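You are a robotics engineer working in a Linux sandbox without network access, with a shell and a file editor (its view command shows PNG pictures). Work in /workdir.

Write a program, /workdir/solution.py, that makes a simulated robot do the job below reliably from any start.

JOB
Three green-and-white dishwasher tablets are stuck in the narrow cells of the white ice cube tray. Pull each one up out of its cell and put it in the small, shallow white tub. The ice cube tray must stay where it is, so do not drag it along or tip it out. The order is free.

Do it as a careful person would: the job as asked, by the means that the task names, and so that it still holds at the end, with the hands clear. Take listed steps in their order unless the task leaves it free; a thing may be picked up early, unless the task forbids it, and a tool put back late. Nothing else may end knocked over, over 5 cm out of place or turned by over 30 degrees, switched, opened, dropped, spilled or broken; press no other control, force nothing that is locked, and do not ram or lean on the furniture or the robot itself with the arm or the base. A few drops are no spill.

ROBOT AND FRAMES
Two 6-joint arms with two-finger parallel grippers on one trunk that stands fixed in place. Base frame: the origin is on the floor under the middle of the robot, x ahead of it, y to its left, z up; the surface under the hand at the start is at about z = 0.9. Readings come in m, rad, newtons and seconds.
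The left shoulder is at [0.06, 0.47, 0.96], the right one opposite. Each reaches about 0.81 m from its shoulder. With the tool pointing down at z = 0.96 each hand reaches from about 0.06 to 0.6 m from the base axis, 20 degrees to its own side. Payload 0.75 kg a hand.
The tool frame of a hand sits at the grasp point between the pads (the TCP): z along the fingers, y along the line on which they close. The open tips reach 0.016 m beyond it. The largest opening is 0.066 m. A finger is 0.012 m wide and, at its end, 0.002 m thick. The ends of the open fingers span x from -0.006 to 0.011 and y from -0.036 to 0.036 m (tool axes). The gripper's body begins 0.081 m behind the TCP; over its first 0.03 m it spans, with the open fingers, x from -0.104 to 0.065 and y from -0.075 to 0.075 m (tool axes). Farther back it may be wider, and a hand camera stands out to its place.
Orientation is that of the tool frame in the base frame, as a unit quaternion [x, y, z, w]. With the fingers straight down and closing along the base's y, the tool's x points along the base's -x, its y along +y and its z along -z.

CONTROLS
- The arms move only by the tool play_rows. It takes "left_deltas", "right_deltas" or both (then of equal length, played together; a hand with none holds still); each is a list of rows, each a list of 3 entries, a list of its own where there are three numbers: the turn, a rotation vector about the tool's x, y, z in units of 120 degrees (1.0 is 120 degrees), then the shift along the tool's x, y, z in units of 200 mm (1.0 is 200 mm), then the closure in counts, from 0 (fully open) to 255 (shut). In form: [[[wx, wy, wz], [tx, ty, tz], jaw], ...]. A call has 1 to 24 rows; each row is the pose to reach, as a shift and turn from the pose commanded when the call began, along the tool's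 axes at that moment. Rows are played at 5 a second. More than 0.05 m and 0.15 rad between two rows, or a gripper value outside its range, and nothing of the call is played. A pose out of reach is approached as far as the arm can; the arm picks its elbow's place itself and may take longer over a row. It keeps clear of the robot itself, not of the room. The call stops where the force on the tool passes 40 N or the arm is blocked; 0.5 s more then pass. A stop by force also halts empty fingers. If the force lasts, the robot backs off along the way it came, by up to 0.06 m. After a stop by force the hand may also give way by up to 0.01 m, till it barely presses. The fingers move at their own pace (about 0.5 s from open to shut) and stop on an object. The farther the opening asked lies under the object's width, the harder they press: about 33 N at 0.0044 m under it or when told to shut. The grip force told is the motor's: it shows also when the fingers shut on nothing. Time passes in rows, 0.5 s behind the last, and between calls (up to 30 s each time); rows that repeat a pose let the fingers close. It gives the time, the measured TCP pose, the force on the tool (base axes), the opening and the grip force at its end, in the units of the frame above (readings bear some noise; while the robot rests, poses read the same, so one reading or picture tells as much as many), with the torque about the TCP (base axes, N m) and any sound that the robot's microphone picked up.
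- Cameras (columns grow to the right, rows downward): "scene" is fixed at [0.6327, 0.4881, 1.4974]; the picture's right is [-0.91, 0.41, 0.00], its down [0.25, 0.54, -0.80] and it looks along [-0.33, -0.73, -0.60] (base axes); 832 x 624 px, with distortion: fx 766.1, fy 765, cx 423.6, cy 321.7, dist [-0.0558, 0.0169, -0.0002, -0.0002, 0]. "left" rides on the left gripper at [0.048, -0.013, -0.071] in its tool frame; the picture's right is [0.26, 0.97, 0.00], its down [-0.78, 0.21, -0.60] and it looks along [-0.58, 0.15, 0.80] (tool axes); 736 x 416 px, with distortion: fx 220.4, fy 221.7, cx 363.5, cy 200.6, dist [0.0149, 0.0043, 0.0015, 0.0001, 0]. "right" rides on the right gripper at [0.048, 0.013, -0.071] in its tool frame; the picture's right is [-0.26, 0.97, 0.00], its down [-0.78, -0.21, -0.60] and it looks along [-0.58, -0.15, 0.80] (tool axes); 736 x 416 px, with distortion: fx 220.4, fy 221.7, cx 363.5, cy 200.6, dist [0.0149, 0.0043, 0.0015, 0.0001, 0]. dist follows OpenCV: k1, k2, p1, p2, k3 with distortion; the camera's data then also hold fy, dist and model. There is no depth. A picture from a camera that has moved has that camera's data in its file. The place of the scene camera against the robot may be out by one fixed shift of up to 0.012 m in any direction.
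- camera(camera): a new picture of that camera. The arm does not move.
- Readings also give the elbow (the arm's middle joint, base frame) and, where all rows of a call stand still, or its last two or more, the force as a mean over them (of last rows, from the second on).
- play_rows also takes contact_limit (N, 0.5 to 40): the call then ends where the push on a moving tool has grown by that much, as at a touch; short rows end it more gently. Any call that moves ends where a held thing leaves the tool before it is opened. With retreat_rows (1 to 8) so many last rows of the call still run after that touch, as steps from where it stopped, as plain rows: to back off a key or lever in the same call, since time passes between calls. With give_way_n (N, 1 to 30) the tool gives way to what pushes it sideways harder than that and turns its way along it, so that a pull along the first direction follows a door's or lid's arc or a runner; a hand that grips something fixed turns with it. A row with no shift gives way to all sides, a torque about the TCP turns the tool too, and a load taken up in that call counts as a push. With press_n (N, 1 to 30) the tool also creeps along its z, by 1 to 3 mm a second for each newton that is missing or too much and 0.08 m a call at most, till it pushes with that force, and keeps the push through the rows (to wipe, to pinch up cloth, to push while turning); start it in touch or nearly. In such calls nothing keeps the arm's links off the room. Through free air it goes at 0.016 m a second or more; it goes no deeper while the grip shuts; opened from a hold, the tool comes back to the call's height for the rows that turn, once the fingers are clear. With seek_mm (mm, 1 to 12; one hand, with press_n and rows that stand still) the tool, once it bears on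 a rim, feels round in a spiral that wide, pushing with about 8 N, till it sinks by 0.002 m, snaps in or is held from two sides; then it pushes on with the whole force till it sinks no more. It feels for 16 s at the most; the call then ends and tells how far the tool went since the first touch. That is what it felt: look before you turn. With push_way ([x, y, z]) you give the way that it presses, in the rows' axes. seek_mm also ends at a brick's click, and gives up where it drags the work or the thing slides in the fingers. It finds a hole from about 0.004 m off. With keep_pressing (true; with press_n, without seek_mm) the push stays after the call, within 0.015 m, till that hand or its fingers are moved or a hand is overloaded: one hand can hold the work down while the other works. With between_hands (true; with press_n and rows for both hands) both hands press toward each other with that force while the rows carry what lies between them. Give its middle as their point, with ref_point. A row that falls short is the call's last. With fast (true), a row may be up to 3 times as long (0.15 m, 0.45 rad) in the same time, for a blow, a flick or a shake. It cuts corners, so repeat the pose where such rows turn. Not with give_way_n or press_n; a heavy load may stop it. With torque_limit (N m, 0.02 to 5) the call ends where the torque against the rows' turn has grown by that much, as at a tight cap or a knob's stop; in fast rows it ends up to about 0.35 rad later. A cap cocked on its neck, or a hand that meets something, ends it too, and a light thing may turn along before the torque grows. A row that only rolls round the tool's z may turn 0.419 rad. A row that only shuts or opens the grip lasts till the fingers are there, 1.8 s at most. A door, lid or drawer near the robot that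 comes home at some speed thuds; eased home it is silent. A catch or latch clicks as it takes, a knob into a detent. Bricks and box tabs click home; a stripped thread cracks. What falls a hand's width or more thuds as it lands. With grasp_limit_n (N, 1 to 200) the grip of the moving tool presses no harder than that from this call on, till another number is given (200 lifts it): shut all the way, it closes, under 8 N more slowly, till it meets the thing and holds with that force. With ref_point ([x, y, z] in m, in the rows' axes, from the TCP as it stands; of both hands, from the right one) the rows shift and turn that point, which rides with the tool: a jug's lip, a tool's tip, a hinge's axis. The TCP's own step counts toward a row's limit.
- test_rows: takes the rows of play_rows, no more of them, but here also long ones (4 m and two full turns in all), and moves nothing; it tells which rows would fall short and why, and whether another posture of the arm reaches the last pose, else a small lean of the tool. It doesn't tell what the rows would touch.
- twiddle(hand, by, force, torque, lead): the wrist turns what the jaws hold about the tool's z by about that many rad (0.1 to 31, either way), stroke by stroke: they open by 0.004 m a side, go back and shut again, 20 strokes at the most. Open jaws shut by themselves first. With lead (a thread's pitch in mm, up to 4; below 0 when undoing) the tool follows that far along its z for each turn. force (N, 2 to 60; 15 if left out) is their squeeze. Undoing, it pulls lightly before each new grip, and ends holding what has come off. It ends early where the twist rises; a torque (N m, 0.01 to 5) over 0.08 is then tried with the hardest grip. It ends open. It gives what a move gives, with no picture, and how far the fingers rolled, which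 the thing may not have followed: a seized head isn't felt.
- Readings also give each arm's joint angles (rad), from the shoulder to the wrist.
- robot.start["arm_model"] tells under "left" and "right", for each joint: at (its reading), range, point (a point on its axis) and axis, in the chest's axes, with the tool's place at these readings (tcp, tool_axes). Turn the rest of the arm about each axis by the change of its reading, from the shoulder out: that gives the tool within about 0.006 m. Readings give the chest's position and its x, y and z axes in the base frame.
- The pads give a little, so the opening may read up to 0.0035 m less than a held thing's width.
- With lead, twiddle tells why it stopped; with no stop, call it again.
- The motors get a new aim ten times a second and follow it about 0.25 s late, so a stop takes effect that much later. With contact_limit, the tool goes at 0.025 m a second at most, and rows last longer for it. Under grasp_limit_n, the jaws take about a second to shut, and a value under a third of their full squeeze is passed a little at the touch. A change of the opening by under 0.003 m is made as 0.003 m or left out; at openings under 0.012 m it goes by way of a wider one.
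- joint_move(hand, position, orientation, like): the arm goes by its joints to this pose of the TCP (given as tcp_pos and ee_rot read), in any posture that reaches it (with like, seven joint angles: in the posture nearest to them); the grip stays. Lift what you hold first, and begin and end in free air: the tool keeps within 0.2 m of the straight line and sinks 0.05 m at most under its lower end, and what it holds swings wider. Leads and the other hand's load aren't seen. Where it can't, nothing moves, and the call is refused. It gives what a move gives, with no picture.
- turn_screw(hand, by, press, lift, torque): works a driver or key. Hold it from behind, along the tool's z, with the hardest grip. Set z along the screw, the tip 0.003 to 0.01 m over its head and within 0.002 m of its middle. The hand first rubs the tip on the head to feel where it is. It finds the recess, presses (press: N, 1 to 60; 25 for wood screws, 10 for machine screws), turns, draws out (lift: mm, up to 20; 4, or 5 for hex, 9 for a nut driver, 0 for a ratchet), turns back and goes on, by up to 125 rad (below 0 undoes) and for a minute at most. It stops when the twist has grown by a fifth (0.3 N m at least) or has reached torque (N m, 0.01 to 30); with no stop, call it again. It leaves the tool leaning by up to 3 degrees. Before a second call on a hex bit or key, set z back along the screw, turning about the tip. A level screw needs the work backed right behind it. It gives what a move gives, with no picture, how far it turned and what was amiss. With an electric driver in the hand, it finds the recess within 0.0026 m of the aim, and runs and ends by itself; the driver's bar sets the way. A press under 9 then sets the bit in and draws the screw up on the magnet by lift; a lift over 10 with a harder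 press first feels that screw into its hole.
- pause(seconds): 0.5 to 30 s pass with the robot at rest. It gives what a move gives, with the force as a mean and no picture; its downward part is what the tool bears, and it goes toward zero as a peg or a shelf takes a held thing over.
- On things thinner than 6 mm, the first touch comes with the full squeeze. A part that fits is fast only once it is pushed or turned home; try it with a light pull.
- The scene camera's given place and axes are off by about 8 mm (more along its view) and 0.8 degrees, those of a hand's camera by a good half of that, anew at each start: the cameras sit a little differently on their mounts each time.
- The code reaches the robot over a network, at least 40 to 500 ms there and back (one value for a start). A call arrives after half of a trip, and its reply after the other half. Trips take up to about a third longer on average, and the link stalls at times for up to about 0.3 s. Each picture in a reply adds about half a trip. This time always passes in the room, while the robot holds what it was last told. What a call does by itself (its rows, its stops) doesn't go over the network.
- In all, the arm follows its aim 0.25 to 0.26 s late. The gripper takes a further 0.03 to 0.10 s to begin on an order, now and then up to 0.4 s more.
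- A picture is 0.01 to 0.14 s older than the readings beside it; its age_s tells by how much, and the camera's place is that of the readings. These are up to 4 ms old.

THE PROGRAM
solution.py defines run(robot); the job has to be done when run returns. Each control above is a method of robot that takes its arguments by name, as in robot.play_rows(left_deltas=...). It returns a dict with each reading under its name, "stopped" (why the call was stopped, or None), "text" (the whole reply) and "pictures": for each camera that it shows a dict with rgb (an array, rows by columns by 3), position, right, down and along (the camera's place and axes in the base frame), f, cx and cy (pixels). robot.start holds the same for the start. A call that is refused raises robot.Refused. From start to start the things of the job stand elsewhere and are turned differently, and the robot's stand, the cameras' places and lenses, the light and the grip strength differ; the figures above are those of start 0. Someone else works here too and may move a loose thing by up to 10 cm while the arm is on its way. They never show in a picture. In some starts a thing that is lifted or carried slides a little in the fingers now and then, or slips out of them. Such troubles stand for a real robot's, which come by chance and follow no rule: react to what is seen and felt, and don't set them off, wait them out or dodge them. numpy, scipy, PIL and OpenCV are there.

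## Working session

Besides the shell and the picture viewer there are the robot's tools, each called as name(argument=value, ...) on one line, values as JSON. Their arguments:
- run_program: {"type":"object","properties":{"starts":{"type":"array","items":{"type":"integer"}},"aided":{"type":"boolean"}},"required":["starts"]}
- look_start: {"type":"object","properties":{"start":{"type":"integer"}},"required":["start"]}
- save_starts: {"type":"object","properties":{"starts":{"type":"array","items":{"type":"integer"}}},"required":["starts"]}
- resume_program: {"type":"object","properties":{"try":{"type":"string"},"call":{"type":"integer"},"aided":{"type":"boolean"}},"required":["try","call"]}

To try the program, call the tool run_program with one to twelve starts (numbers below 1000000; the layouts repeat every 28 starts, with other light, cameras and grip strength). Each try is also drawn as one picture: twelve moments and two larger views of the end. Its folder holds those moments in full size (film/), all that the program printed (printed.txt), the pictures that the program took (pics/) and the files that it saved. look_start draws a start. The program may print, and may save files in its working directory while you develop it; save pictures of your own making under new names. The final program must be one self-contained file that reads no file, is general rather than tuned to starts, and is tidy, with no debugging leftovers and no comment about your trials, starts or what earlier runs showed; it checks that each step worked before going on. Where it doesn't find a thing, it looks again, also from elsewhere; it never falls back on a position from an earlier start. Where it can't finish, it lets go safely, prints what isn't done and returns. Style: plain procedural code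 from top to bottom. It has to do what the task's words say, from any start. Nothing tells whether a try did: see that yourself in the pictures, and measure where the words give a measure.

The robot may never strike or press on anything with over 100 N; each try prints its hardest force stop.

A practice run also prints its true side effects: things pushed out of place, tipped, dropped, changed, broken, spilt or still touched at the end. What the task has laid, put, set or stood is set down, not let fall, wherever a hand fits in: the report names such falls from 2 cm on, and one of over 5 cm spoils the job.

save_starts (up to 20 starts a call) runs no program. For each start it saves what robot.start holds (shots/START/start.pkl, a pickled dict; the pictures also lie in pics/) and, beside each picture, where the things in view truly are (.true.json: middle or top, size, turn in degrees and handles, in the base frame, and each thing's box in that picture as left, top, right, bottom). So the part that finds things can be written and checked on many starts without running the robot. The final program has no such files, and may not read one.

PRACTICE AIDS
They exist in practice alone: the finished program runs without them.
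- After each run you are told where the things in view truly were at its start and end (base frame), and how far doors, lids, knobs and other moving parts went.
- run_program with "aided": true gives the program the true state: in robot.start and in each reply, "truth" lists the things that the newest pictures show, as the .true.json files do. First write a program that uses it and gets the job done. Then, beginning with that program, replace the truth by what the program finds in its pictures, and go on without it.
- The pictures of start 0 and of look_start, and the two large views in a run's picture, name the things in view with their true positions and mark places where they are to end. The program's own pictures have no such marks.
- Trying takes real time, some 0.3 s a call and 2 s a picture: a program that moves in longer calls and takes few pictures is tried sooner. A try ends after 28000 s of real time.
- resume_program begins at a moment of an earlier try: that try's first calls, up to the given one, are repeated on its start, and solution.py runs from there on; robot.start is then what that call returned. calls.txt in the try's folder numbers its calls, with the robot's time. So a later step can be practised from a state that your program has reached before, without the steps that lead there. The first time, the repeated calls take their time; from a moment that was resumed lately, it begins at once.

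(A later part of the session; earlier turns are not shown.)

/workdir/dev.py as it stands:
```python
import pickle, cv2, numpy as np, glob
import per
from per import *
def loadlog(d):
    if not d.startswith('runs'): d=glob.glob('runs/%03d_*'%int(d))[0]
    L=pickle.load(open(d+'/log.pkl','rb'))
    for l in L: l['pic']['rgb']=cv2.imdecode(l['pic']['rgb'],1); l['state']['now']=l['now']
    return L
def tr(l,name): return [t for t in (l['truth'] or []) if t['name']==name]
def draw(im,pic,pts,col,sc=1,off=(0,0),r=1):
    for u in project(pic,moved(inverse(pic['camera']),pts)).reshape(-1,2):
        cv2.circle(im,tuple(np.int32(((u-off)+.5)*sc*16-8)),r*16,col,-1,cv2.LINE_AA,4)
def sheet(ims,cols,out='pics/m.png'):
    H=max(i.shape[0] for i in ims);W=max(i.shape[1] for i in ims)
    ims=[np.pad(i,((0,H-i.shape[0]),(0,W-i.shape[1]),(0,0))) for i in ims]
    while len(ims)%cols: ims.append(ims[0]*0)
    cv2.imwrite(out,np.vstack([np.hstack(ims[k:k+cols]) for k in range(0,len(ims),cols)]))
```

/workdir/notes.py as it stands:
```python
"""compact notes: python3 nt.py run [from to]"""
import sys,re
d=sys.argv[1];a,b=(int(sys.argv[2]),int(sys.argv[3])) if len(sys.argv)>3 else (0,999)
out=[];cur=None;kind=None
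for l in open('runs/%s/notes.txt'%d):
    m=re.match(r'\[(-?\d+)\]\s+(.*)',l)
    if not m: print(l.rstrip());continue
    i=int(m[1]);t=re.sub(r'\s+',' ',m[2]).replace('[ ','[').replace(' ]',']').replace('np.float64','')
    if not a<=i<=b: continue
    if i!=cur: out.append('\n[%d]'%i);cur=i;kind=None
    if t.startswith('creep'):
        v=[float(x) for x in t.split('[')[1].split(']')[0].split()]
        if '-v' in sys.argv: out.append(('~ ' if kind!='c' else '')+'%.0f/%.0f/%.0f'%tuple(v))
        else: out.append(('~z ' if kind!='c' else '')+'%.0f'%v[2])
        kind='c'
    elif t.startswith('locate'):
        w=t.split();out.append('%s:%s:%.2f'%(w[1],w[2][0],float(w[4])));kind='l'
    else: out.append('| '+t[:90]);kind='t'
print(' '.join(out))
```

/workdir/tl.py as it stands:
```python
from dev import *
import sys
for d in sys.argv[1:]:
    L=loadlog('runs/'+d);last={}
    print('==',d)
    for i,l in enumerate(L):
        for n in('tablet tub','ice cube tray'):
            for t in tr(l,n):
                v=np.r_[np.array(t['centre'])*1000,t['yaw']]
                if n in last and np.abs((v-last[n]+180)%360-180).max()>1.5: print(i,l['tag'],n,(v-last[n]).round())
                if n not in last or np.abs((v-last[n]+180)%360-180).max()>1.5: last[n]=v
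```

run_program(starts=[282,284,285,286,289,292,294,295,296,297,299,303], aided=true)

```text
start 282: the program ran to its end; ended at 213 s after 232 calls; force stops 0; side effects: none; picture: runs/017_start282/film.png
truly, at the start (base frame, m): dishwasher tablet middle [0.325, -0.108, 0.922], turned 8.0 degrees; tablet tub middle [0.563, -0.029, 0.917], turned -86.0 degrees; dishwasher tablet middle [0.374, -0.057, 0.922], turned -14.0 degrees; dishwasher tablet middle [0.422, -0.007, 0.922], turned 8.0 degrees; ice cube tray middle [0.364, -0.041, 0.916], turned 46.0 degrees; egg cup middle [0.37, 0.25, 0.931], turned -90.0 degrees; hob power key middle [0.304, -0.42, 0.906], slid to -0.0 (shut 0.0, open 0.002); hob minus key middle [0.304, -0.46, 0.906], slid to -0.0 (shut 0.0, open 0.002); hob plus key middle [0.304, -0.5, 0.906], slid to -0.0 (shut 0.0, open 0.002); kettle lid middle [0.628, 0.284, 1.078], turned -104.0 degrees; kettle switch middle [0.64, 0.166, 0.938], turned to -0.0 degrees (shut 0.0, open 14.0); hob one zone key middle [0.304, -0.56, 0.906], slid to -0.0 (shut 0.0, open 0.002); kettle middle [0.63, 0.294, 1.039], turned -104.0 degrees; saucepan lid middle [0.685, -0.335, 1.021], turned -115.0 degrees; cream dishwasher programme dial middle [0.257, 0.305, 0.739], turned to 90.0 degrees (shut 0.0, open 135.0); saucepan middle [0.65, -0.41, 0.955], turned -115.0 degrees
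truly, at the end (base frame, m): dishwasher tablet middle [0.565, 0.008, 0.922], turned -38.0 degrees; tablet tub middle [0.563, -0.029, 0.917], turned -86.0 degrees; dishwasher tablet middle [0.579, -0.05, 0.922], turned -41.0 degrees; dishwasher tablet middle [0.553, -0.01, 0.922], turned 49.0 degrees; ice cube tray middle [0.366, -0.039, 0.916], turned 46.0 degrees; egg cup middle [0.37, 0.25, 0.931], turned -90.0 degrees; hob power key middle [0.304, -0.42, 0.906], slid to -0.0 (shut 0.0, open 0.002); hob minus key middle [0.304, -0.46, 0.906], slid to -0.0 (shut 0.0, open 0.002); hob plus key middle [0.304, -0.5, 0.906], slid to -0.0 (shut 0.0, open 0.002); cream dishwasher programme dial middle [0.257, 0.305, 0.739], turned to 90.0 degrees (shut 0.0, open 135.0); hob one zone key middle [0.304, -0.56, 0.906], slid to -0.0 (shut 0.0, open 0.002)
truly, parts that move: hob power key slides from 0 (shut) to 2 (open) mm: -0 at the start, -0 to -0 on the way, -0 at the end; hob minus key slides from 0 (shut) to 2 (open) mm: -0 at the start, -0 to -0 on the way, -0 at the end; hob plus key slides from 0 (shut) to 2 (open) mm: -0 at the start, -0 to -0 on the way, -0 at the end; kettle switch turns from 0 (shut) to 14 (open) degrees: -0 at the start, -0 to -0 on the way, -0 at the end; hob one zone key slides from 0 (shut) to 2 (open) mm: -0 at the start, -0 to -0 on the way, -0 at the end; cream dishwasher programme dial turns from 0 (shut) to 135 (open) degrees: 90 at the start, 90 to 90 on the way, 90 at the end; top narrow drawer slides from 0 (shut) to 400 (open) mm: 0 at the start, 0 to 0 on the way, 0 at the end; second narrow drawer slides from 0 (shut) to 400 (open) mm: 0 at the start, 0 to 0 on the way, 0 at the end
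All three tablets are in the tub.
pics 39 attempts 3 stops 0 cpu 22

start 284: the program ran to its end; ended at 349 s after 242 calls; force stops 0; side effects: none; picture: runs/017_start284/film.png
truly, at the start (base frame, m): dishwasher tablet middle [0.388, 0.062, 0.922], turned -121.0 degrees; tablet tub middle [0.586, -0.096, 0.917], turned -156.0 degrees; dishwasher tablet middle [0.383, -0.008, 0.922], turned -121.0 degrees; dishwasher tablet middle [0.377, -0.079, 0.922], turned -124.0 degrees; ice cube tray middle [0.4, -0.015, 0.916], turned -94.0 degrees; egg cup middle [0.37, 0.2, 0.931], turned -90.0 degrees; hob power key middle [0.304, -0.47, 0.906], slid to -0.0 (shut 0.0, open 0.002); kettle lid middle [0.628, 0.234, 1.078], turned -104.0 degrees; kettle middle [0.631, 0.244, 1.039], turned -104.0 degrees; hob minus key middle [0.304, -0.51, 0.906], slid to -0.0 (shut 0.0, open 0.002); kettle switch middle [0.64, 0.116, 0.938], turned to -0.0 degrees (shut 0.0, open 14.0); cream dishwasher programme dial middle [0.257, 0.255, 0.739], turned to 90.0 degrees (shut 0.0, open 135.0); top narrow drawer middle [0.487, -0.084, 0.739], slid to 0.0 (shut 0.0, open 0.4); kettle base middle [0.628, 0.234, 0.911], turned -104.0 degrees; hob plus key middle [0.304, -0.55, 0.906], slid to -0.0 (shut 0.0, open 0.002); saucepan lid middle [0.685, -0.385, 1.021], turned -115.0 degrees
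truly, at the end (base frame, m): dishwasher tablet middle [0.609, -0.097, 0.922], turned -145.0 degrees; tablet tub middle [0.586, -0.096, 0.917], turned -156.0 degrees; dishwasher tablet middle [0.575, -0.12, 0.922], turned -62.0 degrees; dishwasher tablet middle [0.563, -0.082, 0.922], turned -62.0 degrees; ice cube tray middle [0.396, -0.019, 0.916], turned -94.0 degrees; egg cup middle [0.37, 0.2, 0.931], turned -90.0 degrees; hob power key middle [0.304, -0.47, 0.906], slid to -0.0 (shut 0.0, open 0.002); cream dishwasher programme dial middle [0.257, 0.255, 0.739], turned to 90.0 degrees (shut 0.0, open 135.0); hob minus key middle [0.304, -0.51, 0.906], slid to -0.0 (shut 0.0, open 0.002); hob plus key middle [0.304, -0.55, 0.906], slid to -0.0 (shut 0.0, open 0.002)
truly, parts that move: hob power key slides from 0 (shut) to 2 (open) mm: -0 at the start, -0 to -0 on the way, -0 at the end; hob minus key slides from 0 (shut) to 2 (open) mm: -0 at the start, -0 to -0 on the way, -0 at the end; kettle switch turns from 0 (shut) to 14 (open) degrees: -0 at the start, -0 to -0 on the way, -0 at the end; cream dishwasher programme dial turns from 0 (shut) to 135 (open) degrees: 90 at the start, 90 to 90 on the way, 90 at the end; top narrow drawer slides from 0 (shut) to 400 (open) mm: 0 at the start, 0 to 0 on the way, 0 at the end; hob plus key slides from 0 (shut) to 2 (open) mm: -0 at the start, -0 to -0 on the way, -0 at the end; second narrow drawer slides from 0 (shut) to 400 (open) mm: 0 at the start, 0 to 0 on the way, 0 at the end
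All three tablets are in the tub.
pics 38 attempts 3 stops 0 cpu 25

start 285: the program ran to its end; ended at 280 s after 250 calls; force stops 0; side effects: none; picture: runs/017_start285/film.png
truly, at the start (base frame, m): dishwasher tablet middle [0.37, -0.112, 0.922], turned 58.0 degrees; tablet tub middle [0.567, 0.024, 0.917], turned -32.0 degrees; dishwasher tablet middle [0.349, -0.046, 0.922], turned 58.0 degrees; dishwasher tablet middle [0.328, 0.022, 0.922], turned 59.0 degrees; ice cube tray middle [0.33, -0.046, 0.916], turned 108.0 degrees; egg cup middle [0.37, 0.25, 0.931], turned -90.0 degrees; hob power key middle [0.304, -0.42, 0.906], slid to -0.0 (shut 0.0, open 0.002); kettle lid middle [0.628, 0.284, 1.078], turned -104.0 degrees; hob minus key middle [0.304, -0.46, 0.906], slid to -0.0 (shut 0.0, open 0.002); kettle switch middle [0.64, 0.166, 0.938], turned to -0.0 degrees (shut 0.0, open 14.0); kettle middle [0.631, 0.294, 1.039], turned -104.0 degrees; cream dishwasher programme dial middle [0.257, 0.305, 0.739], turned to 90.0 degrees (shut 0.0, open 135.0); hob plus key middle [0.304, -0.5, 0.906], slid to -0.0 (shut 0.0, open 0.002); top narrow drawer middle [0.487, -0.034, 0.739], slid to 0.0 (shut 0.0, open 0.4)
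truly, at the end (base frame, m): dishwasher tablet middle [0.548, 0.009, 0.917], turned -131.0 degrees; tablet tub middle [0.568, 0.025, 0.917], turned -32.0 degrees; dishwasher tablet middle [0.58, 0.006, 0.917], turned -139.0 degrees; dishwasher tablet middle [0.544, 0.044, 0.922], turned 153.0 degrees; ice cube tray middle [0.329, -0.047, 0.916], turned 108.0 degrees; egg cup middle [0.37, 0.25, 0.931], turned -90.0 degrees; hob power key middle [0.304, -0.42, 0.906], slid to -0.0 (shut 0.0, open 0.002); hob minus key middle [0.304, -0.46, 0.906], slid to -0.0 (shut 0.0, open 0.002); hob plus key middle [0.304, -0.5, 0.906], slid to -0.0 (shut 0.0, open 0.002); cream dishwasher programme dial middle [0.257, 0.305, 0.739], turned to 90.0 degrees (shut 0.0, open 135.0); hob one zone key middle [0.304, -0.56, 0.906], slid to -0.0 (shut 0.0, open 0.002)
truly, parts that move: hob power key slides from 0 (shut) to 2 (open) mm: -0 at the start, -0 to -0 on the way, -0 at the end; hob minus key slides from 0 (shut) to 2 (open) mm: -0 at the start, -0 to -0 on the way, -0 at the end; kettle switch turns from 0 (shut) to 14 (open) degrees: -0 at the start, -0 to -0 on the way, -0 at the end; cream dishwasher programme dial turns from 0 (shut) to 135 (open) degrees: 90 at the start, 90 to 90 on the way, 90 at the end; hob plus key slides from 0 (shut) to 2 (open) mm: -0 at the start, -0 to -0 on the way, -0 at the end; top narrow drawer slides from 0 (shut) to 400 (open) mm: 0 at the start, 0 to 0 on the way, 0 at the end; hob one zone key slides from 0 (shut) to 2 (open) mm: -0 at the start, -0 to -0 on the way, -0 at the end; second narrow drawer slides from 0 (shut) to 400 (open) mm: 0 at the start, 0 to 0 on the way, 0 at the end
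All three tablets are in the tub.
pics 41 attempts 3 stops 0 cpu 25

start 286: the program ran to its end; ended at 258 s after 249 calls; force stops 0; side effects: none; picture: runs/017_start286/film.png
truly, at the start (base frame, m): dishwasher tablet middle [0.303, -0.009, 0.922], turned -114.0 degrees; tablet tub middle [0.543, -0.006, 0.917], turned 165.0 degrees; dishwasher tablet middle [0.306, -0.079, 0.922], turned -114.0 degrees; dishwasher tablet middle [0.309, -0.15, 0.922], turned -117.0 degrees; ice cube tray middle [0.324, -0.084, 0.916], turned -87.0 degrees; egg cup middle [0.37, 0.2, 0.931], turned -90.0 degrees; kettle lid middle [0.628, 0.234, 1.078], turned -104.0 degrees; hob power key middle [0.304, -0.47, 0.906], slid to -0.0 (shut 0.0, open 0.002); kettle middle [0.631, 0.244, 1.039], turned -104.0 degrees; hob minus key middle [0.304, -0.51, 0.906], slid to -0.0 (shut 0.0, open 0.002); kettle base middle [0.628, 0.234, 0.911], turned -104.0 degrees; tea bowl middle [0.79, 0.524, 1.174], turned -112.0 degrees; hob plus key middle [0.304, -0.55, 0.906], slid to -0.0 (shut 0.0, open 0.002); tea bowl middle [0.79, 0.316, 1.174], turned -120.0 degrees
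truly, at the end (base frame, m): dishwasher tablet middle [0.534, 0.018, 0.922], turned -44.0 degrees; tablet tub middle [0.543, -0.006, 0.917], turned 165.0 degrees; dishwasher tablet middle [0.555, -0.035, 0.917], turned -135.0 degrees; dishwasher tablet middle [0.549, -0.005, 0.922], turned -67.0 degrees; ice cube tray middle [0.323, -0.085, 0.916], turned -87.0 degrees; egg cup middle [0.37, 0.2, 0.931], turned -90.0 degrees; hob power key middle [0.304, -0.47, 0.906], slid to -0.0 (shut 0.0, open 0.002); cream dishwasher programme dial middle [0.257, 0.255, 0.739], turned to 90.0 degrees (shut 0.0, open 135.0); hob minus key middle [0.304, -0.51, 0.906], slid to -0.0 (shut 0.0, open 0.002); hob plus key middle [0.304, -0.55, 0.906], slid to -0.0 (shut 0.0, open 0.002)
truly, parts that move: hob power key slides from 0 (shut) to 2 (open) mm: -0 at the start, -0 to -0 on the way, -0 at the end; hob minus key slides from 0 (shut) to 2 (open) mm: -0 at the start, -0 to -0 on the way, -0 at the end; hob plus key slides from 0 (shut) to 2 (open) mm: -0 at the start, -0 to -0 on the way, -0 at the end; top narrow drawer slides from 0 (shut) to 400 (open) mm: 0 at the start, 0 to 0 on the way, 0 at the end; kettle switch turns from 0 (shut) to 14 (open) degrees: -0 at the start, -0 to -0 on the way, -0 at the end; cream dishwasher programme dial turns from 0 (shut) to 135 (open) degrees: 90 at the start, 90 to 90 on the way, 90 at the end; second narrow drawer slides from 0 (shut) to 400 (open) mm: 0 at the start, 0 to 0 on the way, 0 at the end
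All three tablets are in the tub.
pics 41 attempts 3 stops 0 cpu 27

start 289: the program ran to its end; ended at 216 s after 240 calls; force stops 0; side effects: none; picture: runs/017_start289/film.png
truly, at the start (base frame, m): dishwasher tablet middle [0.415, -0.136, 0.922], turned 65.0 degrees; tablet tub middle [0.543, 0.035, 0.917], turned 1.0 degrees; dishwasher tablet middle [0.414, -0.066, 0.922], turned 65.0 degrees; dishwasher tablet middle [0.413, 0.005, 0.922], turned 62.0 degrees; ice cube tray middle [0.396, -0.061, 0.916], turned 91.0 degrees; egg cup middle [0.37, 0.25, 0.931], turned -90.0 degrees; hob power key middle [0.304, -0.42, 0.906], slid to -0.0 (shut 0.0, open 0.002); hob minus key middle [0.304, -0.46, 0.906], slid to -0.0 (shut 0.0, open 0.002); hob plus key middle [0.304, -0.5, 0.906], slid to -0.0 (shut 0.0, open 0.002); kettle lid middle [0.628, 0.284, 1.078], turned -104.0 degrees; kettle switch middle [0.64, 0.166, 0.938], turned to -0.0 degrees (shut 0.0, open 14.0); kettle middle [0.63, 0.294, 1.039], turned -104.0 degrees; hob one zone key middle [0.304, -0.56, 0.906], slid to -0.0 (shut 0.0, open 0.002); saucepan lid middle [0.685, -0.335, 1.021], turned -115.0 degrees; cream dishwasher programme dial middle [0.257, 0.305, 0.739], turned to 90.0 degrees (shut 0.0, open 135.0); saucepan middle [0.65, -0.41, 0.955], turned -115.0 degrees
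truly, at the end (base frame, m): dishwasher tablet middle [0.549, 0.009, 0.917], turned -132.0 degrees; tablet tub middle [0.543, 0.035, 0.917], turned 1.0 degrees; dishwasher tablet middle [0.51, 0.038, 0.917], turned -133.0 degrees; dishwasher tablet middle [0.528, 0.022, 0.922], turned 161.0 degrees; ice cube tray middle [0.395, -0.062, 0.916], turned 91.0 degrees; egg cup middle [0.37, 0.25, 0.931], turned -90.0 degrees; hob power key middle [0.304, -0.42, 0.906], slid to -0.0 (shut 0.0, open 0.002); hob minus key middle [0.304, -0.46, 0.906], slid to -0.0 (shut 0.0, open 0.002); hob plus key middle [0.304, -0.5, 0.906], slid to -0.0 (shut 0.0, open 0.002); cream dishwasher programme dial middle [0.257, 0.305, 0.739], turned to 90.0 degrees (shut 0.0, open 135.0); hob one zone key middle [0.304, -0.56, 0.906], slid to -0.0 (shut 0.0, open 0.002)
truly, parts that move: hob power key slides from 0 (shut) to 2 (open) mm: -0 at the start, -0 to -0 on the way, -0 at the end; hob minus key slides from 0 (shut) to 2 (open) mm: -0 at the start, -0 to -0 on the way, -0 at the end; hob plus key slides from 0 (shut) to 2 (open) mm: -0 at the start, -0 to -0 on the way, -0 at the end; kettle switch turns from 0 (shut) to 14 (open) degrees: -0 at the start, -0 to -0 on the way, -0 at the end; hob one zone key slides from 0 (shut) to 2 (open) mm: -0 at the start, -0 to -0 on the way, -0 at the end; cream dishwasher programme dial turns from 0 (shut) to 135 (open) degrees: 90 at the start, 90 to 90 on the way, 90 at the end; top narrow drawer slides from 0 (shut) to 400 (open) mm: 0 at the start, 0 to 0 on the way, 0 at the end; second narrow drawer slides from 0 (shut) to 400 (open) mm: 0 at the start, 0 to 0 on the way, 0 at the end
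All three tablets are in the tub.
pics 39 attempts 3 stops 0 cpu 19

start 292: the program ran to its end; ended at 266 s after 237 calls; force stops 0; side effects: none; picture: runs/017_start292/film.png
truly, at the start (base frame, m): dishwasher tablet middle [0.423, -0.068, 0.922], turned 110.0 degrees; tablet tub middle [0.589, 0.018, 0.917], turned -94.0 degrees; dishwasher tablet middle [0.363, -0.032, 0.922], turned 110.0 degrees; dishwasher tablet middle [0.302, 0.004, 0.922], turned 122.0 degrees; ice cube tray middle [0.349, -0.045, 0.916], turned 149.0 degrees; egg cup middle [0.37, 0.25, 0.931], turned -90.0 degrees; hob power key middle [0.304, -0.42, 0.906], slid to -0.0 (shut 0.0, open 0.002); hob minus key middle [0.304, -0.46, 0.906], slid to -0.0 (shut 0.0, open 0.002); kettle lid middle [0.628, 0.284, 1.078], turned -104.0 degrees; kettle switch middle [0.64, 0.166, 0.938], turned to -0.0 degrees (shut 0.0, open 14.0); kettle middle [0.63, 0.294, 1.039], turned -104.0 degrees; hob plus key middle [0.304, -0.5, 0.906], slid to -0.0 (shut 0.0, open 0.002); cream dishwasher programme dial middle [0.257, 0.305, 0.739], turned to 90.0 degrees (shut 0.0, open 135.0); top narrow drawer middle [0.487, -0.034, 0.739], slid to 0.0 (shut 0.0, open 0.4)
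truly, at the end (base frame, m): dishwasher tablet middle [0.563, -0.007, 0.917], turned -136.0 degrees; tablet tub middle [0.589, 0.018, 0.917], turned -94.0 degrees; dishwasher tablet middle [0.574, 0.029, 0.917], turned -138.0 degrees; dishwasher tablet middle [0.575, -0.02, 0.917], turned -136.0 degrees; ice cube tray middle [0.349, -0.045, 0.916], turned 149.0 degrees; egg cup middle [0.37, 0.25, 0.931], turned -90.0 degrees; hob power key middle [0.304, -0.42, 0.906], slid to -0.0 (shut 0.0, open 0.002); hob minus key middle [0.304, -0.46, 0.906], slid to -0.0 (shut 0.0, open 0.002); hob plus key middle [0.304, -0.5, 0.906], slid to -0.0 (shut 0.0, open 0.002); cream dishwasher programme dial middle [0.257, 0.305, 0.739], turned to 90.0 degrees (shut 0.0, open 135.0); hob one zone key middle [0.304, -0.56, 0.906], slid to -0.0 (shut 0.0, open 0.002)
truly, parts that move: hob power key slides from 0 (shut) to 2 (open) mm: -0 at the start, -0 to -0 on the way, -0 at the end; hob minus key slides from 0 (shut) to 2 (open) mm: -0 at the start, -0 to -0 on the way, -0 at the end; kettle switch turns from 0 (shut) to 14 (open) degrees: -0 at the start, -0 to -0 on the way, -0 at the end; hob plus key slides from 0 (shut) to 2 (open) mm: -0 at the start, -0 to -0 on the way, -0 at the end; cream dishwasher programme dial turns from 0 (shut) to 135 (open) degrees: 90 at the start, 90 to 90 on the way, 90 at the end; top narrow drawer slides from 0 (shut) to 400 (open) mm: 0 at the start, 0 to 0 on the way, 0 at the end; hob one zone key slides from 0 (shut) to 2 (open) mm: -0 at the start, -0 to -0 on the way, -0 at the end; second narrow drawer slides from 0 (shut) to 400 (open) mm: 0 at the start, 0 to 0 on the way, 0 at the end
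All three tablets are in the tub.
pics 40 attempts 3 stops 0 cpu 18

start 294: the program ran to its end; ended at 255 s after 227 calls; force stops 3, the hardest at 40 N; side effects: none; picture: runs/017_start294/film.png
truly, at the start (base frame, m): dishwasher tablet middle [0.276, -0.156, 0.922], turned -13.0 degrees; tablet tub middle [0.59, -0.039, 0.917], turned 69.0 degrees; dishwasher tablet middle [0.344, -0.15, 0.922], turned -5.0 degrees; dishwasher tablet middle [0.414, -0.141, 0.922], turned -5.0 degrees; ice cube tray middle [0.347, -0.131, 0.916], turned 7.0 degrees; egg cup middle [0.37, 0.2, 0.931], turned -90.0 degrees; hob power key middle [0.304, -0.47, 0.906], slid to -0.0 (shut 0.0, open 0.002); hob minus key middle [0.304, -0.51, 0.906], slid to -0.0 (shut 0.0, open 0.002); hob plus key middle [0.304, -0.55, 0.906], slid to -0.0 (shut 0.0, open 0.002); kettle lid middle [0.628, 0.234, 1.078], turned -104.0 degrees; kettle switch middle [0.64, 0.116, 0.938], turned to -0.0 degrees (shut 0.0, open 14.0); kettle middle [0.631, 0.244, 1.039], turned -104.0 degrees; cream dishwasher programme dial middle [0.257, 0.255, 0.739], turned to 90.0 degrees (shut 0.0, open 135.0); hob one zone key middle [0.304, -0.61, 0.906], slid to -0.0 (shut 0.0, open 0.002); top narrow drawer middle [0.487, -0.084, 0.739], slid to 0.0 (shut 0.0, open 0.4); kettle base middle [0.628, 0.234, 0.911], turned -104.0 degrees
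truly, at the end (base frame, m): dishwasher tablet middle [0.589, -0.045, 0.922], turned -56.0 degrees; tablet tub middle [0.59, -0.039, 0.917], turned 69.0 degrees; dishwasher tablet middle [0.573, -0.031, 0.917], turned -140.0 degrees; dishwasher tablet middle [0.604, -0.057, 0.922], turned -53.0 degrees; ice cube tray middle [0.346, -0.134, 0.916], turned 7.0 degrees; egg cup middle [0.37, 0.2, 0.931], turned -90.0 degrees; hob power key middle [0.304, -0.47, 0.906], slid to -0.0 (shut 0.0, open 0.002); cream dishwasher programme dial middle [0.257, 0.255, 0.739], turned to 90.0 degrees (shut 0.0, open 135.0); hob minus key middle [0.304, -0.51, 0.906], slid to -0.0 (shut 0.0, open 0.002); hob plus key middle [0.304, -0.55, 0.906], slid to -0.0 (shut 0.0, open 0.002)
truly, parts that move: hob power key slides from 0 (shut) to 2 (open) mm: -0 at the start, -0 to -0 on the way, -0 at the end; hob minus key slides from 0 (shut) to 2 (open) mm: -0 at the start, -0 to -0 on the way, -0 at the end; hob plus key slides from 0 (shut) to 2 (open) mm: -0 at the start, -0 to -0 on the way, -0 at the end; kettle switch turns from 0 (shut) to 14 (open) degrees: -0 at the start, -0 to -0 on the way, -0 at the end; cream dishwasher programme dial turns from 0 (shut) to 135 (open) degrees: 90 at the start, 90 to 90 on the way, 90 at the end; hob one zone key slides from 0 (shut) to 2 (open) mm: -0 at the start, -0 to -0 on the way, -0 at the end; top narrow drawer slides from 0 (shut) to 400 (open) mm: 0 at the start, 0 to 0 on the way, 0 at the end; second narrow drawer slides from 0 (shut) to 400 (open) mm: 0 at the start, 0 to 0 on the way, 0 at the end
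All three tablets are in the tub.
pics 38 attempts 3 stops 3 cpu 19

start 295: the program ran to its end; ended at 305 s after 306 calls; force stops 0; side effects: none; picture: runs/017_start295/film.png
truly, at the start (base frame, m): dishwasher tablet middle [0.384, -0.062, 0.922], turned 59.0 degrees; tablet tub middle [0.539, -0.079, 0.917], turned 86.0 degrees; dishwasher tablet middle [0.39, 0.008, 0.922], turned 58.0 degrees; dishwasher tablet middle [0.397, 0.078, 0.922], turned 56.0 degrees; ice cube tray middle [0.373, 0.015, 0.916], turned 85.0 degrees; egg cup middle [0.37, 0.2, 0.931], turned -90.0 degrees; hob power key middle [0.304, -0.47, 0.906], slid to -0.0 (shut 0.0, open 0.002); kettle lid middle [0.628, 0.234, 1.078], turned -104.0 degrees; hob minus key middle [0.304, -0.51, 0.906], slid to -0.0 (shut 0.0, open 0.002); kettle middle [0.631, 0.244, 1.039], turned -104.0 degrees; cream dishwasher programme dial middle [0.257, 0.255, 0.739], turned to 90.0 degrees (shut 0.0, open 135.0); kettle switch middle [0.64, 0.116, 0.938], turned to -0.0 degrees (shut 0.0, open 14.0); hob plus key middle [0.304, -0.55, 0.906], slid to -0.0 (shut 0.0, open 0.002); top narrow drawer middle [0.487, -0.084, 0.739], slid to 0.0 (shut 0.0, open 0.4); kettle base middle [0.628, 0.234, 0.911], turned -104.0 degrees; saucepan lid middle [0.685, -0.385, 1.021], turned -115.0 degrees
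truly, at the end (base frame, m): dishwasher tablet middle [0.548, -0.095, 0.922], turned 134.0 degrees; tablet tub middle [0.532, -0.071, 0.917], turned 86.0 degrees; dishwasher tablet middle [0.519, -0.038, 0.922], turned 48.0 degrees; dishwasher tablet middle [0.51, -0.072, 0.917], turned 127.0 degrees; ice cube tray middle [0.371, 0.018, 0.916], turned 85.0 degrees; egg cup middle [0.37, 0.2, 0.931], turned -90.0 degrees; hob power key middle [0.304, -0.47, 0.906], slid to -0.0 (shut 0.0, open 0.002); cream dishwasher programme dial middle [0.257, 0.255, 0.739], turned to 90.0 degrees (shut 0.0, open 135.0); hob minus key middle [0.304, -0.51, 0.906], slid to -0.0 (shut 0.0, open 0.002); hob plus key middle [0.304, -0.55, 0.906], slid to -0.0 (shut 0.0, open 0.002)
truly, parts that move: hob power key slides from 0 (shut) to 2 (open) mm: -0 at the start, -0 to -0 on the way, -0 at the end; hob minus key slides from 0 (shut) to 2 (open) mm: -0 at the start, -0 to -0 on the way, -0 at the end; cream dishwasher programme dial turns from 0 (shut) to 135 (open) degrees: 90 at the start, 90 to 90 on the way, 90 at the end; kettle switch turns from 0 (shut) to 14 (open) degrees: -0 at the start, -0 to -0 on the way, -0 at the end; hob plus key slides from 0 (shut) to 2 (open) mm: -0 at the start, -0 to -0 on the way, -0 at the end; top narrow drawer slides from 0 (shut) to 400 (open) mm: 0 at the start, 0 to 0 on the way, 0 at the end; cream dishwasher start button slides from 0 (shut) to 2 (open) mm: -0 at the start, -0 to -0 on the way, -0 at the end; second narrow drawer slides from 0 (shut) to 400 (open) mm: 0 at the start, 0 to 0 on the way, 0 at the end
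All three tablets are in the tub.
pics 48 attempts 3 stops 0 cpu 30

start 296: the program ran to its end; ended at 225 s after 232 calls; force stops 1, the hardest at 40 N; side effects: none; picture: runs/017_start296/film.png
truly, at the start (base frame, m): dishwasher tablet middle [0.353, -0.141, 0.922], turned 47.0 degrees; tablet tub middle [0.548, 0.039, 0.917], turned 149.0 degrees; dishwasher tablet middle [0.373, -0.074, 0.922], turned 47.0 degrees; dishwasher tablet middle [0.395, -0.006, 0.922], turned 44.0 degrees; ice cube tray middle [0.358, -0.063, 0.916], turned 73.0 degrees; egg cup middle [0.37, 0.25, 0.931], turned -90.0 degrees; hob power key middle [0.304, -0.42, 0.906], slid to -0.0 (shut 0.0, open 0.002); hob minus key middle [0.304, -0.46, 0.906], slid to -0.0 (shut 0.0, open 0.002); kettle lid middle [0.628, 0.284, 1.078], turned -104.0 degrees; kettle switch middle [0.64, 0.166, 0.938], turned to -0.0 degrees (shut 0.0, open 14.0); kettle middle [0.63, 0.294, 1.039], turned -104.0 degrees; hob plus key middle [0.304, -0.5, 0.906], slid to -0.0 (shut 0.0, open 0.002); cream dishwasher programme dial middle [0.257, 0.305, 0.739], turned to 90.0 degrees (shut 0.0, open 135.0)
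truly, at the end (base frame, m): dishwasher tablet middle [0.558, 0.006, 0.917], turned -133.0 degrees; tablet tub middle [0.548, 0.04, 0.917], turned 149.0 degrees; dishwasher tablet middle [0.504, 0.037, 0.917], turned -132.0 degrees; dishwasher tablet middle [0.561, 0.055, 0.922], turned 43.0 degrees; ice cube tray middle [0.36, -0.056, 0.916], turned 73.0 degrees; egg cup middle [0.37, 0.25, 0.931], turned -90.0 degrees; cream dishwasher programme dial middle [0.257, 0.305, 0.739], turned to 90.0 degrees (shut 0.0, open 135.0)
truly, parts that move: hob power key slides from 0 (shut) to 2 (open) mm: -0 at the start, -0 to -0 on the way, -0 at the end; hob minus key slides from 0 (shut) to 2 (open) mm: -0 at the start, -0 to -0 on the way, -0 at the end; kettle switch turns from 0 (shut) to 14 (open) degrees: -0 at the start, -0 to -0 on the way, -0 at the end; hob plus key slides from 0 (shut) to 2 (open) mm: -0 at the start, -0 to -0 on the way, -0 at the end; cream dishwasher programme dial turns from 0 (shut) to 135 (open) degrees: 90 at the start, 90 to 90 on the way, 90 at the end; hob one zone key slides from 0 (shut) to 2 (open) mm: -0 at the start, -0 to -0 on the way, -0 at the end; top narrow drawer slides from 0 (shut) to 400 (open) mm: 0 at the start, 0 to 0 on the way, 0 at the end; second narrow drawer slides from 0 (shut) to 400 (open) mm: 0 at the start, 0 to 0 on the way, 0 at the end
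All three tablets are in the tub.
pics 39 attempts 3 stops 1 cpu 25

start 297: the program ran to its end; ended at 251 s after 224 calls; force stops 0; side effects: none; picture: runs/017_start297/film.png
truly, at the start (base frame, m): dishwasher tablet middle [0.402, -0.136, 0.922], turned 54.0 degrees; tablet tub middle [0.583, 0.047, 0.917], turned 106.0 degrees; dishwasher tablet middle [0.415, -0.067, 0.922], turned 53.0 degrees; dishwasher tablet middle [0.428, 0.003, 0.922], turned 51.0 degrees; ice cube tray middle [0.398, -0.058, 0.916], turned 80.0 degrees; egg cup middle [0.37, 0.3, 0.931], turned -90.0 degrees; hob power key middle [0.304, -0.37, 0.906], slid to -0.0 (shut 0.0, open 0.002); hob minus key middle [0.304, -0.41, 0.906], slid to -0.0 (shut 0.0, open 0.002); hob plus key middle [0.304, -0.45, 0.906], slid to -0.0 (shut 0.0, open 0.002); kettle switch middle [0.64, 0.216, 0.938], turned to -0.0 degrees (shut 0.0, open 14.0); kettle lid middle [0.628, 0.334, 1.078], turned -104.0 degrees; kettle middle [0.63, 0.344, 1.039], turned -104.0 degrees; top narrow drawer middle [0.487, 0.017, 0.739], slid to 0.0 (shut 0.0, open 0.4)
truly, at the end (base frame, m): dishwasher tablet middle [0.567, 0.05, 0.917], turned -132.0 degrees; tablet tub middle [0.583, 0.047, 0.917], turned 106.0 degrees; dishwasher tablet middle [0.569, 0.004, 0.917], turned -132.0 degrees; dishwasher tablet middle [0.597, 0.076, 0.922], turned 52.0 degrees; ice cube tray middle [0.398, -0.056, 0.916], turned 80.0 degrees; hob power key middle [0.304, -0.37, 0.906], slid to -0.0 (shut 0.0, open 0.002); egg cup middle [0.37, 0.3, 0.931], turned -90.0 degrees; hob minus key middle [0.304, -0.41, 0.906], slid to -0.0 (shut 0.0, open 0.002); hob plus key middle [0.304, -0.45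, 0.906], slid to -0.0 (shut 0.0, open 0.002); hob one zone key middle [0.304, -0.51, 0.906], slid to -0.0 (shut 0.0, open 0.002); hob two zone key middle [0.304, -0.55, 0.906], slid to -0.0 (shut 0.0, open 0.002); cream dishwasher programme dial middle [0.257, 0.355, 0.739], turned to 90.0 degrees (shut 0.0, open 135.0); hob three zone key middle [0.304, -0.59, 0.906], slid to -0.0 (shut 0.0, open 0.002)
truly, parts that move: hob power key slides from 0 (shut) to 2 (open) mm: -0 at the start, -0 to -0 on the way, -0 at the end; hob minus key slides from 0 (shut) to 2 (open) mm: -0 at the start, -0 to -0 on the way, -0 at the end; hob plus key slides from 0 (shut) to 2 (open) mm: -0 at the start, -0 to -0 on the way, -0 at the end; kettle switch turns from 0 (shut) to 14 (open) degrees: -0 at the start, -0 to -0 on the way, -0 at the end; top narrow drawer slides from 0 (shut) to 400 (open) mm: 0 at the start, 0 to 0 on the way, 0 at the end; hob one zone key slides from 0 (shut) to 2 (open) mm: -0 at the start, -0 to -0 on the way, -0 at the end; hob two zone key slides from 0 (shut) to 2 (open) mm: -0 at the start, -0 to -0 on the way, -0 at the end; cream dishwasher programme dial turns from 0 (shut) to 135 (open) degrees: 90 at the start, 90 to 90 on the way, 90 at the end
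All three tablets are in the tub.
pics 39 attempts 3 stops 0 cpu 22

start 299: the program ran to its end; ended at 285 s after 238 calls; force stops 0; side effects: none; picture: runs/017_start299/film.png
truly, at the start (base frame, m): dishwasher tablet middle [0.278, 0.096, 0.922], turned -25.0 degrees; tablet tub middle [0.581, -0.024, 0.917], turned 119.0 degrees; dishwasher tablet middle [0.282, 0.027, 0.922], turned -25.0 degrees; dishwasher tablet middle [0.29, -0.046, 0.922], turned -27.0 degrees; ice cube tray middle [0.301, 0.023, 0.916], turned -86.0 degrees; egg cup middle [0.37, 0.25, 0.931], turned -90.0 degrees; hob power key middle [0.304, -0.42, 0.906], slid to -0.0 (shut 0.0, open 0.002); kettle lid middle [0.628, 0.284, 1.078], turned -104.0 degrees; hob minus key middle [0.304, -0.46, 0.906], slid to -0.0 (shut 0.0, open 0.002); kettle middle [0.631, 0.294, 1.039], turned -104.0 degrees; cream dishwasher programme dial middle [0.257, 0.305, 0.739], turned to 90.0 degrees (shut 0.0, open 135.0); kettle switch middle [0.64, 0.166, 0.938], turned to -0.0 degrees (shut 0.0, open 14.0); hob plus key middle [0.304, -0.5, 0.906], slid to -0.0 (shut 0.0, open 0.002)
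truly, at the end (base frame, m): dishwasher tablet middle [0.584, 0.0, 0.917], turned 133.0 degrees; tablet tub middle [0.581, -0.024, 0.917], turned 119.0 degrees; dishwasher tablet middle [0.565, 0.02, 0.922], turned -25.0 degrees; dishwasher tablet middle [0.596, -0.044, 0.922], turned -31.0 degrees; ice cube tray middle [0.301, 0.021, 0.916], turned -86.0 degrees; egg cup middle [0.37, 0.25, 0.931], turned -90.0 degrees; hob power key middle [0.304, -0.42, 0.906], slid to -0.0 (shut 0.0, open 0.002); hob minus key middle [0.304, -0.46, 0.906], slid to -0.0 (shut 0.0, open 0.002); hob plus key middle [0.304, -0.5, 0.906], slid to -0.0 (shut 0.0, open 0.002); cream dishwasher programme dial middle [0.257, 0.305, 0.739], turned to 90.0 degrees (shut 0.0, open 135.0); hob one zone key middle [0.304, -0.56, 0.906], slid to -0.0 (shut 0.0, open 0.002)
truly, parts that move: hob power key slides from 0 (shut) to 2 (open) mm: -0 at the start, -0 to -0 on the way, -0 at the end; hob minus key slides from 0 (shut) to 2 (open) mm: -0 at the start, -0 to -0 on the way, -0 at the end; cream dishwasher programme dial turns from 0 (shut) to 135 (open) degrees: 90 at the start, 90 to 90 on the way, 90 at the end; kettle switch turns from 0 (shut) to 14 (open) degrees: -0 at the start, -0 to -0 on the way, -0 at the end; hob plus key slides from 0 (shut) to 2 (open) mm: -0 at the start, -0 to -0 on the way, -0 at the end; hob one zone key slides from 0 (shut) to 2 (open) mm: -0 at the start, -0 to -0 on the way, -0 at the end; top narrow drawer slides from 0 (shut) to 400 (open) mm: 0 at the start, 0 to 0 on the way, 0 at the end; second narrow drawer slides from 0 (shut) to 400 (open) mm: 0 at the start, 0 to 0 on the way, 0 at the end
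All three tablets are in the tub.
pics 40 attempts 3 stops 0 cpu 25

start 303: the program ran to its end; ended at 267 s after 227 calls; force stops 0; side effects: none; picture: runs/017_start303/film.png
truly, at the start (base frame, m): dishwasher tablet middle [0.445, 0.029, 0.922], turned 163.0 degrees; tablet tub middle [0.603, 0.023, 0.917], turned -84.0 degrees; dishwasher tablet middle [0.375, 0.025, 0.922], turned 168.0 degrees; dishwasher tablet middle [0.305, 0.022, 0.922], turned 163.0 degrees; ice cube tray middle [0.371, 0.007, 0.916], turned -178.0 degrees; egg cup middle [0.37, 0.25, 0.931], turned -90.0 degrees; kettle lid middle [0.628, 0.284, 1.078], turned -104.0 degrees; hob power key middle [0.304, -0.42, 0.906], slid to -0.0 (shut 0.0, open 0.002); kettle middle [0.63, 0.294, 1.039], turned -104.0 degrees; kettle switch middle [0.64, 0.166, 0.938], turned to -0.0 degrees (shut 0.0, open 14.0); cream dishwasher programme dial middle [0.257, 0.305, 0.739], turned to 90.0 degrees (shut 0.0, open 135.0); top narrow drawer middle [0.487, -0.034, 0.739], slid to 0.0 (shut 0.0, open 0.4); hob minus key middle [0.304, -0.46, 0.906], slid to -0.0 (shut 0.0, open 0.002); kettle base middle [0.628, 0.284, 0.911], turned -104.0 degrees
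truly, at the end (base frame, m): dishwasher tablet middle [0.597, 0.03, 0.922], turned -151.0 degrees; tablet tub middle [0.604, 0.022, 0.917], turned -84.0 degrees; dishwasher tablet middle [0.6, 0.057, 0.917], turned 143.0 degrees; dishwasher tablet middle [0.582, 0.012, 0.917], turned 140.0 degrees; ice cube tray middle [0.371, 0.007, 0.916], turned -178.0 degrees; egg cup middle [0.37, 0.25, 0.931], turned -90.0 degrees; hob power key middle [0.304, -0.42, 0.906], slid to -0.0 (shut 0.0, open 0.002); hob minus key middle [0.304, -0.46, 0.906], slid to -0.0 (shut 0.0, open 0.002); hob plus key middle [0.304, -0.5, 0.906], slid to -0.0 (shut 0.0, open 0.002); cream dishwasher programme dial middle [0.257, 0.305, 0.739], turned to 90.0 degrees (shut 0.0, open 135.0); hob one zone key middle [0.304, -0.56, 0.906], slid to -0.0 (shut 0.0, open 0.002)
truly, parts that move: hob power key slides from 0 (shut) to 2 (open) mm: -0 at the start, -0 to -0 on the way, -0 at the end; kettle switch turns from 0 (shut) to 14 (open) degrees: -0 at the start, -0 to -0 on the way, -0 at the end; cream dishwasher programme dial turns from 0 (shut) to 135 (open) degrees: 90 at the start, 90 to 90 on the way, 90 at the end; top narrow drawer slides from 0 (shut) to 400 (open) mm: 0 at the start, 0 to 0 on the way, 0 at the end; hob minus key slides from 0 (shut) to 2 (open) mm: -0 at the start, -0 to -0 on the way, -0 at the end; hob plus key slides from 0 (shut) to 2 (open) mm: -0 at the start, -0 to -0 on the way, -0 at the end; hob one zone key slides from 0 (shut) to 2 (open) mm: -0 at the start, -0 to -0 on the way, -0 at the end; second narrow drawer slides from 0 (shut) to 400 (open) mm: 0 at the start, 0 to 0 on the way, 0 at the end
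All three tablets are in the tub.
pics 38 attempts 3 stops 0 cpu 26
```

```bash
cd /workdir && for s in 294 296; do python notes.py 017_start$s | grep -B1 -A1 STOP | cut -c1-420; echo; done; python tl.py 017_start294 017_start295 017_start296 017_start284; python notes.py 017_start295 | cut -c1-330 | grep -v "close [0-3]" | grep -v "^\[[0-9]*\] tub:s:[0-9.]* $"; cat calls.py
```

```text
[10] tub:r:0.65 tub:r:0.65 tub:r:0.65 | line [1.5 0.3 42.9] 0.47 ~z 11 12 8 2 -4 28 28 26 25 19 17 14 10 7 3 -1 
[11] tub:s:0.80 | still [0. 0. 0.1] ~z -12 -12 -11 -6 -2 -2 -1 0 | slack 5 | slack 3 | slack 3 | STOPPED call 73 stopped in row 1 (right hand): the force on the tool passed its limit at 4 | slack -9 
[12] tub:r:0.85 | counted 1 1 | slack -4 | slack -25 
--
[22] tub:r:0.63 tub:r:0.63 tub:r:0.63 | line [-0.7 -5.4 38.8] 0.524 ~z 7 7 7 2 2 1 33 28 25 23 16 16 15 8 7 2 -2 
[23] tub:s:0.82 | still [0.2 -0.1 0.1] ~z -12 -12 -12 -5 1 | slack 2 | slack 2 | slack 2 | STOPPED call 147 stopped in row 1 (right hand): the force on the tool passed its limit at  | slack -22 
[24] tub:r:0.88 | counted 2 2 | slack -18 
--
[34] tub:r:0.68 tub:r:0.68 tub:r:0.68 | line [-0.1 -2. 43.4] 0.337 ~z 11 13 9 3 0 32 31 26 22 20 17 16 14 8 5 1 1 
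[35] tub:s:0.78 tub:s:0.78 tub:s:0.78 | still [0. -0.1 0.1] ~z -12 -12 -13 -9 -3 0 | slack 2 | slack 4 | slack 4 | STOPPED call 222 stopped in row 1 (right hand): the force on the tool passed its limit at  | slack -12 
[36] tub:r:0.87 | counted 3 3 | slack -7 

[10] tub:r:0.65 tub:r:0.65 tub:r:0.65 | line [5.2 -1.1 42.4] 1.2 ~z 10 4 3 -2 30 30 27 22 20 19 14 8 9 3 -2 
[11] tub:s:0.50 tub:s:0.50 tub:s:0.50 | still None ~z -12 -8 -8 -4 -1 -1 | slack 2 | slack 2 | slack 2 | STOPPED call 70 stopped in row 1 (right hand): the force on the tool passed its limit at 4 | slack 0 | slack 0 | slack 0 | slack -12 
[12] tub:r:0.78 tub:r:0.78 | counted 1 1 

== 017_start294
30 pull_out ice cube tray [-1. -3.  0.  0.]
== 017_start295
32 pull_out ice cube tray [-2.  3.  0.  0.]
41 sight_tub tablet tub [-7.  8.  0.  0.]
== 017_start296
18 pull_out ice cube tray [1. 3. 0. 0.]
31 pull_out ice cube tray [1. 4. 0. 0.]
== 017_start284
6 pull_out ice cube tray [ 0. -3.  0.  0.]
30 pull_out ice cube tray [-4. -1.  0.  0.]

[0] tray:s:0.92 tub:s:0.73 | survey scene [True, True] 3 0 | attempt 0 right [393.3 -52.9 922.] [(1.07), (0.77), (0.79), (0.77), 0.5, (1.18)] | mount right 1 
[1] tray:r:1.00 
[6] | lift [0.9 1. 15.4] 1.02 [0.1 -0.4 -0.1] ~z -16 -13 -7 -7 -3 -3 -1 2 | slack 2 | slack 2 | slack 0 | slack -24 
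[7] tub:s:0.76 tub:s:0.76 tub:s:0.76 
[8] tub:r:0.63 tub:r:0.63 tub:r:0.63 | release 18 [7. 12.1 604.9 11.7] 
[9] tub:s:0.79 tub:s:0.79 tub:s:0.79 
[10] tub:r:0.78 tub:r:0.78 tub:r:0.78 | line [-2.8 2.2 60.9] 4.31 ~z 29 26 25 23 17 17 14 10 7 2 0 32 29 23 23 20 19 16 11 8 8 4 3 -1 
[11] tub:s:0.78 tub:s:0.78 tub:s:0.78 | still [0.1 0. 0.] ~z -12 -12 -10 -7 -6 -1 -1 -1 | slack 0 | slack 0 | slack -4 | slack -27 
[12] tub:r:0.82 | counted 1 1 
[13] tray:s:1.01 tub:s:0.85 | survey scene [True, True] 2 1 | attempt 1 right [399.3 16.9 922.] [(1.05), (0.77), (0.74), (0.77)] 
[18] tray:r:0.92 | close 4 [-0.5 0.5 -0.3] 1.54 0.026 | shut 0.0255 18.4 ~z -16 -14 -12 -7 -6 -2 0 
[19] | lift [1.3 1.8 16.] 0.855 [-0.5 -0.4 -0.4] ~z -16 -13 -11 -7 -5 -4 4 | slack 0 | slack 0 | slack 0 | slack -12 
[21] tub:r:0.72 tub:r:0.73 tub:r:0.73 | release 24 [7. 11.8 39.1 10.6] 
[23] tub:r:0.78 tub:r:0.78 tub:r:0.78 | line [-2.6 -4.2 58.3] 3.87 ~z 26 23 24 16 12 8 8 8 5 3 -1 31 26 24 20 16 14 12 8 6 2 -1 
[24] tub:s:0.64 tub:s:0.64 tub:s:0.64 | still [0.1 -0.1 0.] ~z -12 -12 -12 -8 -3 -2 0 | slack 0 | slack 0 | slack -16 
[25] tub:r:0.83 | counted 2 2 
[26] tray:s:1.02 tub:s:0.88 | survey scene [True, True] 1 2 | attempt 2 left [404.8 86.4 922.] [(1.05), (0.77)] | mount left 0.926 
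[27] tray:l:0.95 
[32] | lift [1.6 1. 15.8] 0.816 [-1. 4.6 -0.1] ~z -16 -15 -10 -6 -4 -2 -2 3 
[33] tub:s:0.65 tub:s:0.65 tub:s:0.65 
[34] tub:l:0.72 tub:l:0.73 tub:l:0.73 | release 45 [7. 12.1 -1.8 8.7] 
[35] tub:s:0.50 tub:s:0.50 tub:s:0.50 
[36] tub:l:0.50 tub:l:0.52 tub:l:0.52 | slack 0 | slack 0 | slack 0 | slack -14 
[37] tub:s:0.61 tub:s:0.61 tub:s:0.61 
[38] tub:l:0.72 tub:l:0.72 tub:l:0.72 | release 45 [7. 12.1 -1.8 8.7] 
[39] tub:s:0.52 tub:s:0.52 tub:s:0.52 
[40] tub:l:0.65 tub:l:0.65 tub:l:0.65 | line [-4. -4.5 68.5] 3.36 ~z 36 38 36 32 29 24 22 20 18 16 14 9 5 3 -2 30 29 24 21 17 16 16 16 15 14 14 13 12 12 | slack 0 | slack 0 | slack -12 
[41] tub:s:0.62 tub:s:0.62 tub:s:0.62 
[42] tub:l:0.71 tub:l:0.71 tub:l:0.71 | release 45 [7. 12.7 1.4 8.7] 
[43] tub:s:0.61 tub:s:0.61 tub:s:0.61 
[44] tub:l:0.56 tub:l:0.57 tub:l:0.57 | line [-2.1 -3.8 74.3] 3.32 ~z 42 44 42 38 37 34 30 24 20 20 15 14 10 7 2 -1 31 29 26 23 17 17 13 11 10 7 5 -1 
[45] tub:s:0.68 tub:s:0.68 tub:s:0.68 | still [0. -0.3 0.] ~z -12 -14 -12 -6 -6 -5 -1 | slack 0 | slack -2 | slack -16 
[46] tub:l:0.83 | counted 3 3 
[47] tray:s:1.00 tub:s:0.92 | survey scene [True, True] 0 3
"""python3 calls.py run fromLog toLog: true tip after each call"""
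from dev import *
import sys
d='runs/'+sys.argv[1];a,b=int(sys.argv[2]),int(sys.argv[3]);L=loadlog(d);C=pickle.load(open(d+'/calls.pkl','rb'))
for n,i,k,o in C:
    if a<=i<=b:
        h='left' if 'left_deltas' in k else 'right';st=dict(L[min(i,len(L)-1)]['state'],now=o);f=true_pose(st,h);rows=k[h+'_deltas']
        print(n,i,h[0],len(rows),'tip',1000*tip_of(f),'lean %.0f'%np.degrees(np.arccos(-f[2,2])),'ask %.0f'%(200*length(np.array(rows[-1][1]))),'F',np.round(o[h+'_wrist_force']),'q',np.round(np.array(o[h+'_joint angles'])[[0,1,3,5]]*1000),'w%.1f'%(1000*o[h+'_gripper_width']),'span %.0f'%(1000*length(arm_span(st,h,f))),o['stopped'] or '')
for i in range(a,min(b+1,len(L))):
    print(i,L[i]['tag'],'err',1000*L[i]['state']['error'][h][:3],np.degrees(L[i]['state']['error'][h][3:]),['%d/%d/%d'%tuple(np.round(np.array(t['centre'])*1000)) for t in tr(L[i],'dishwasher tablet')])
```

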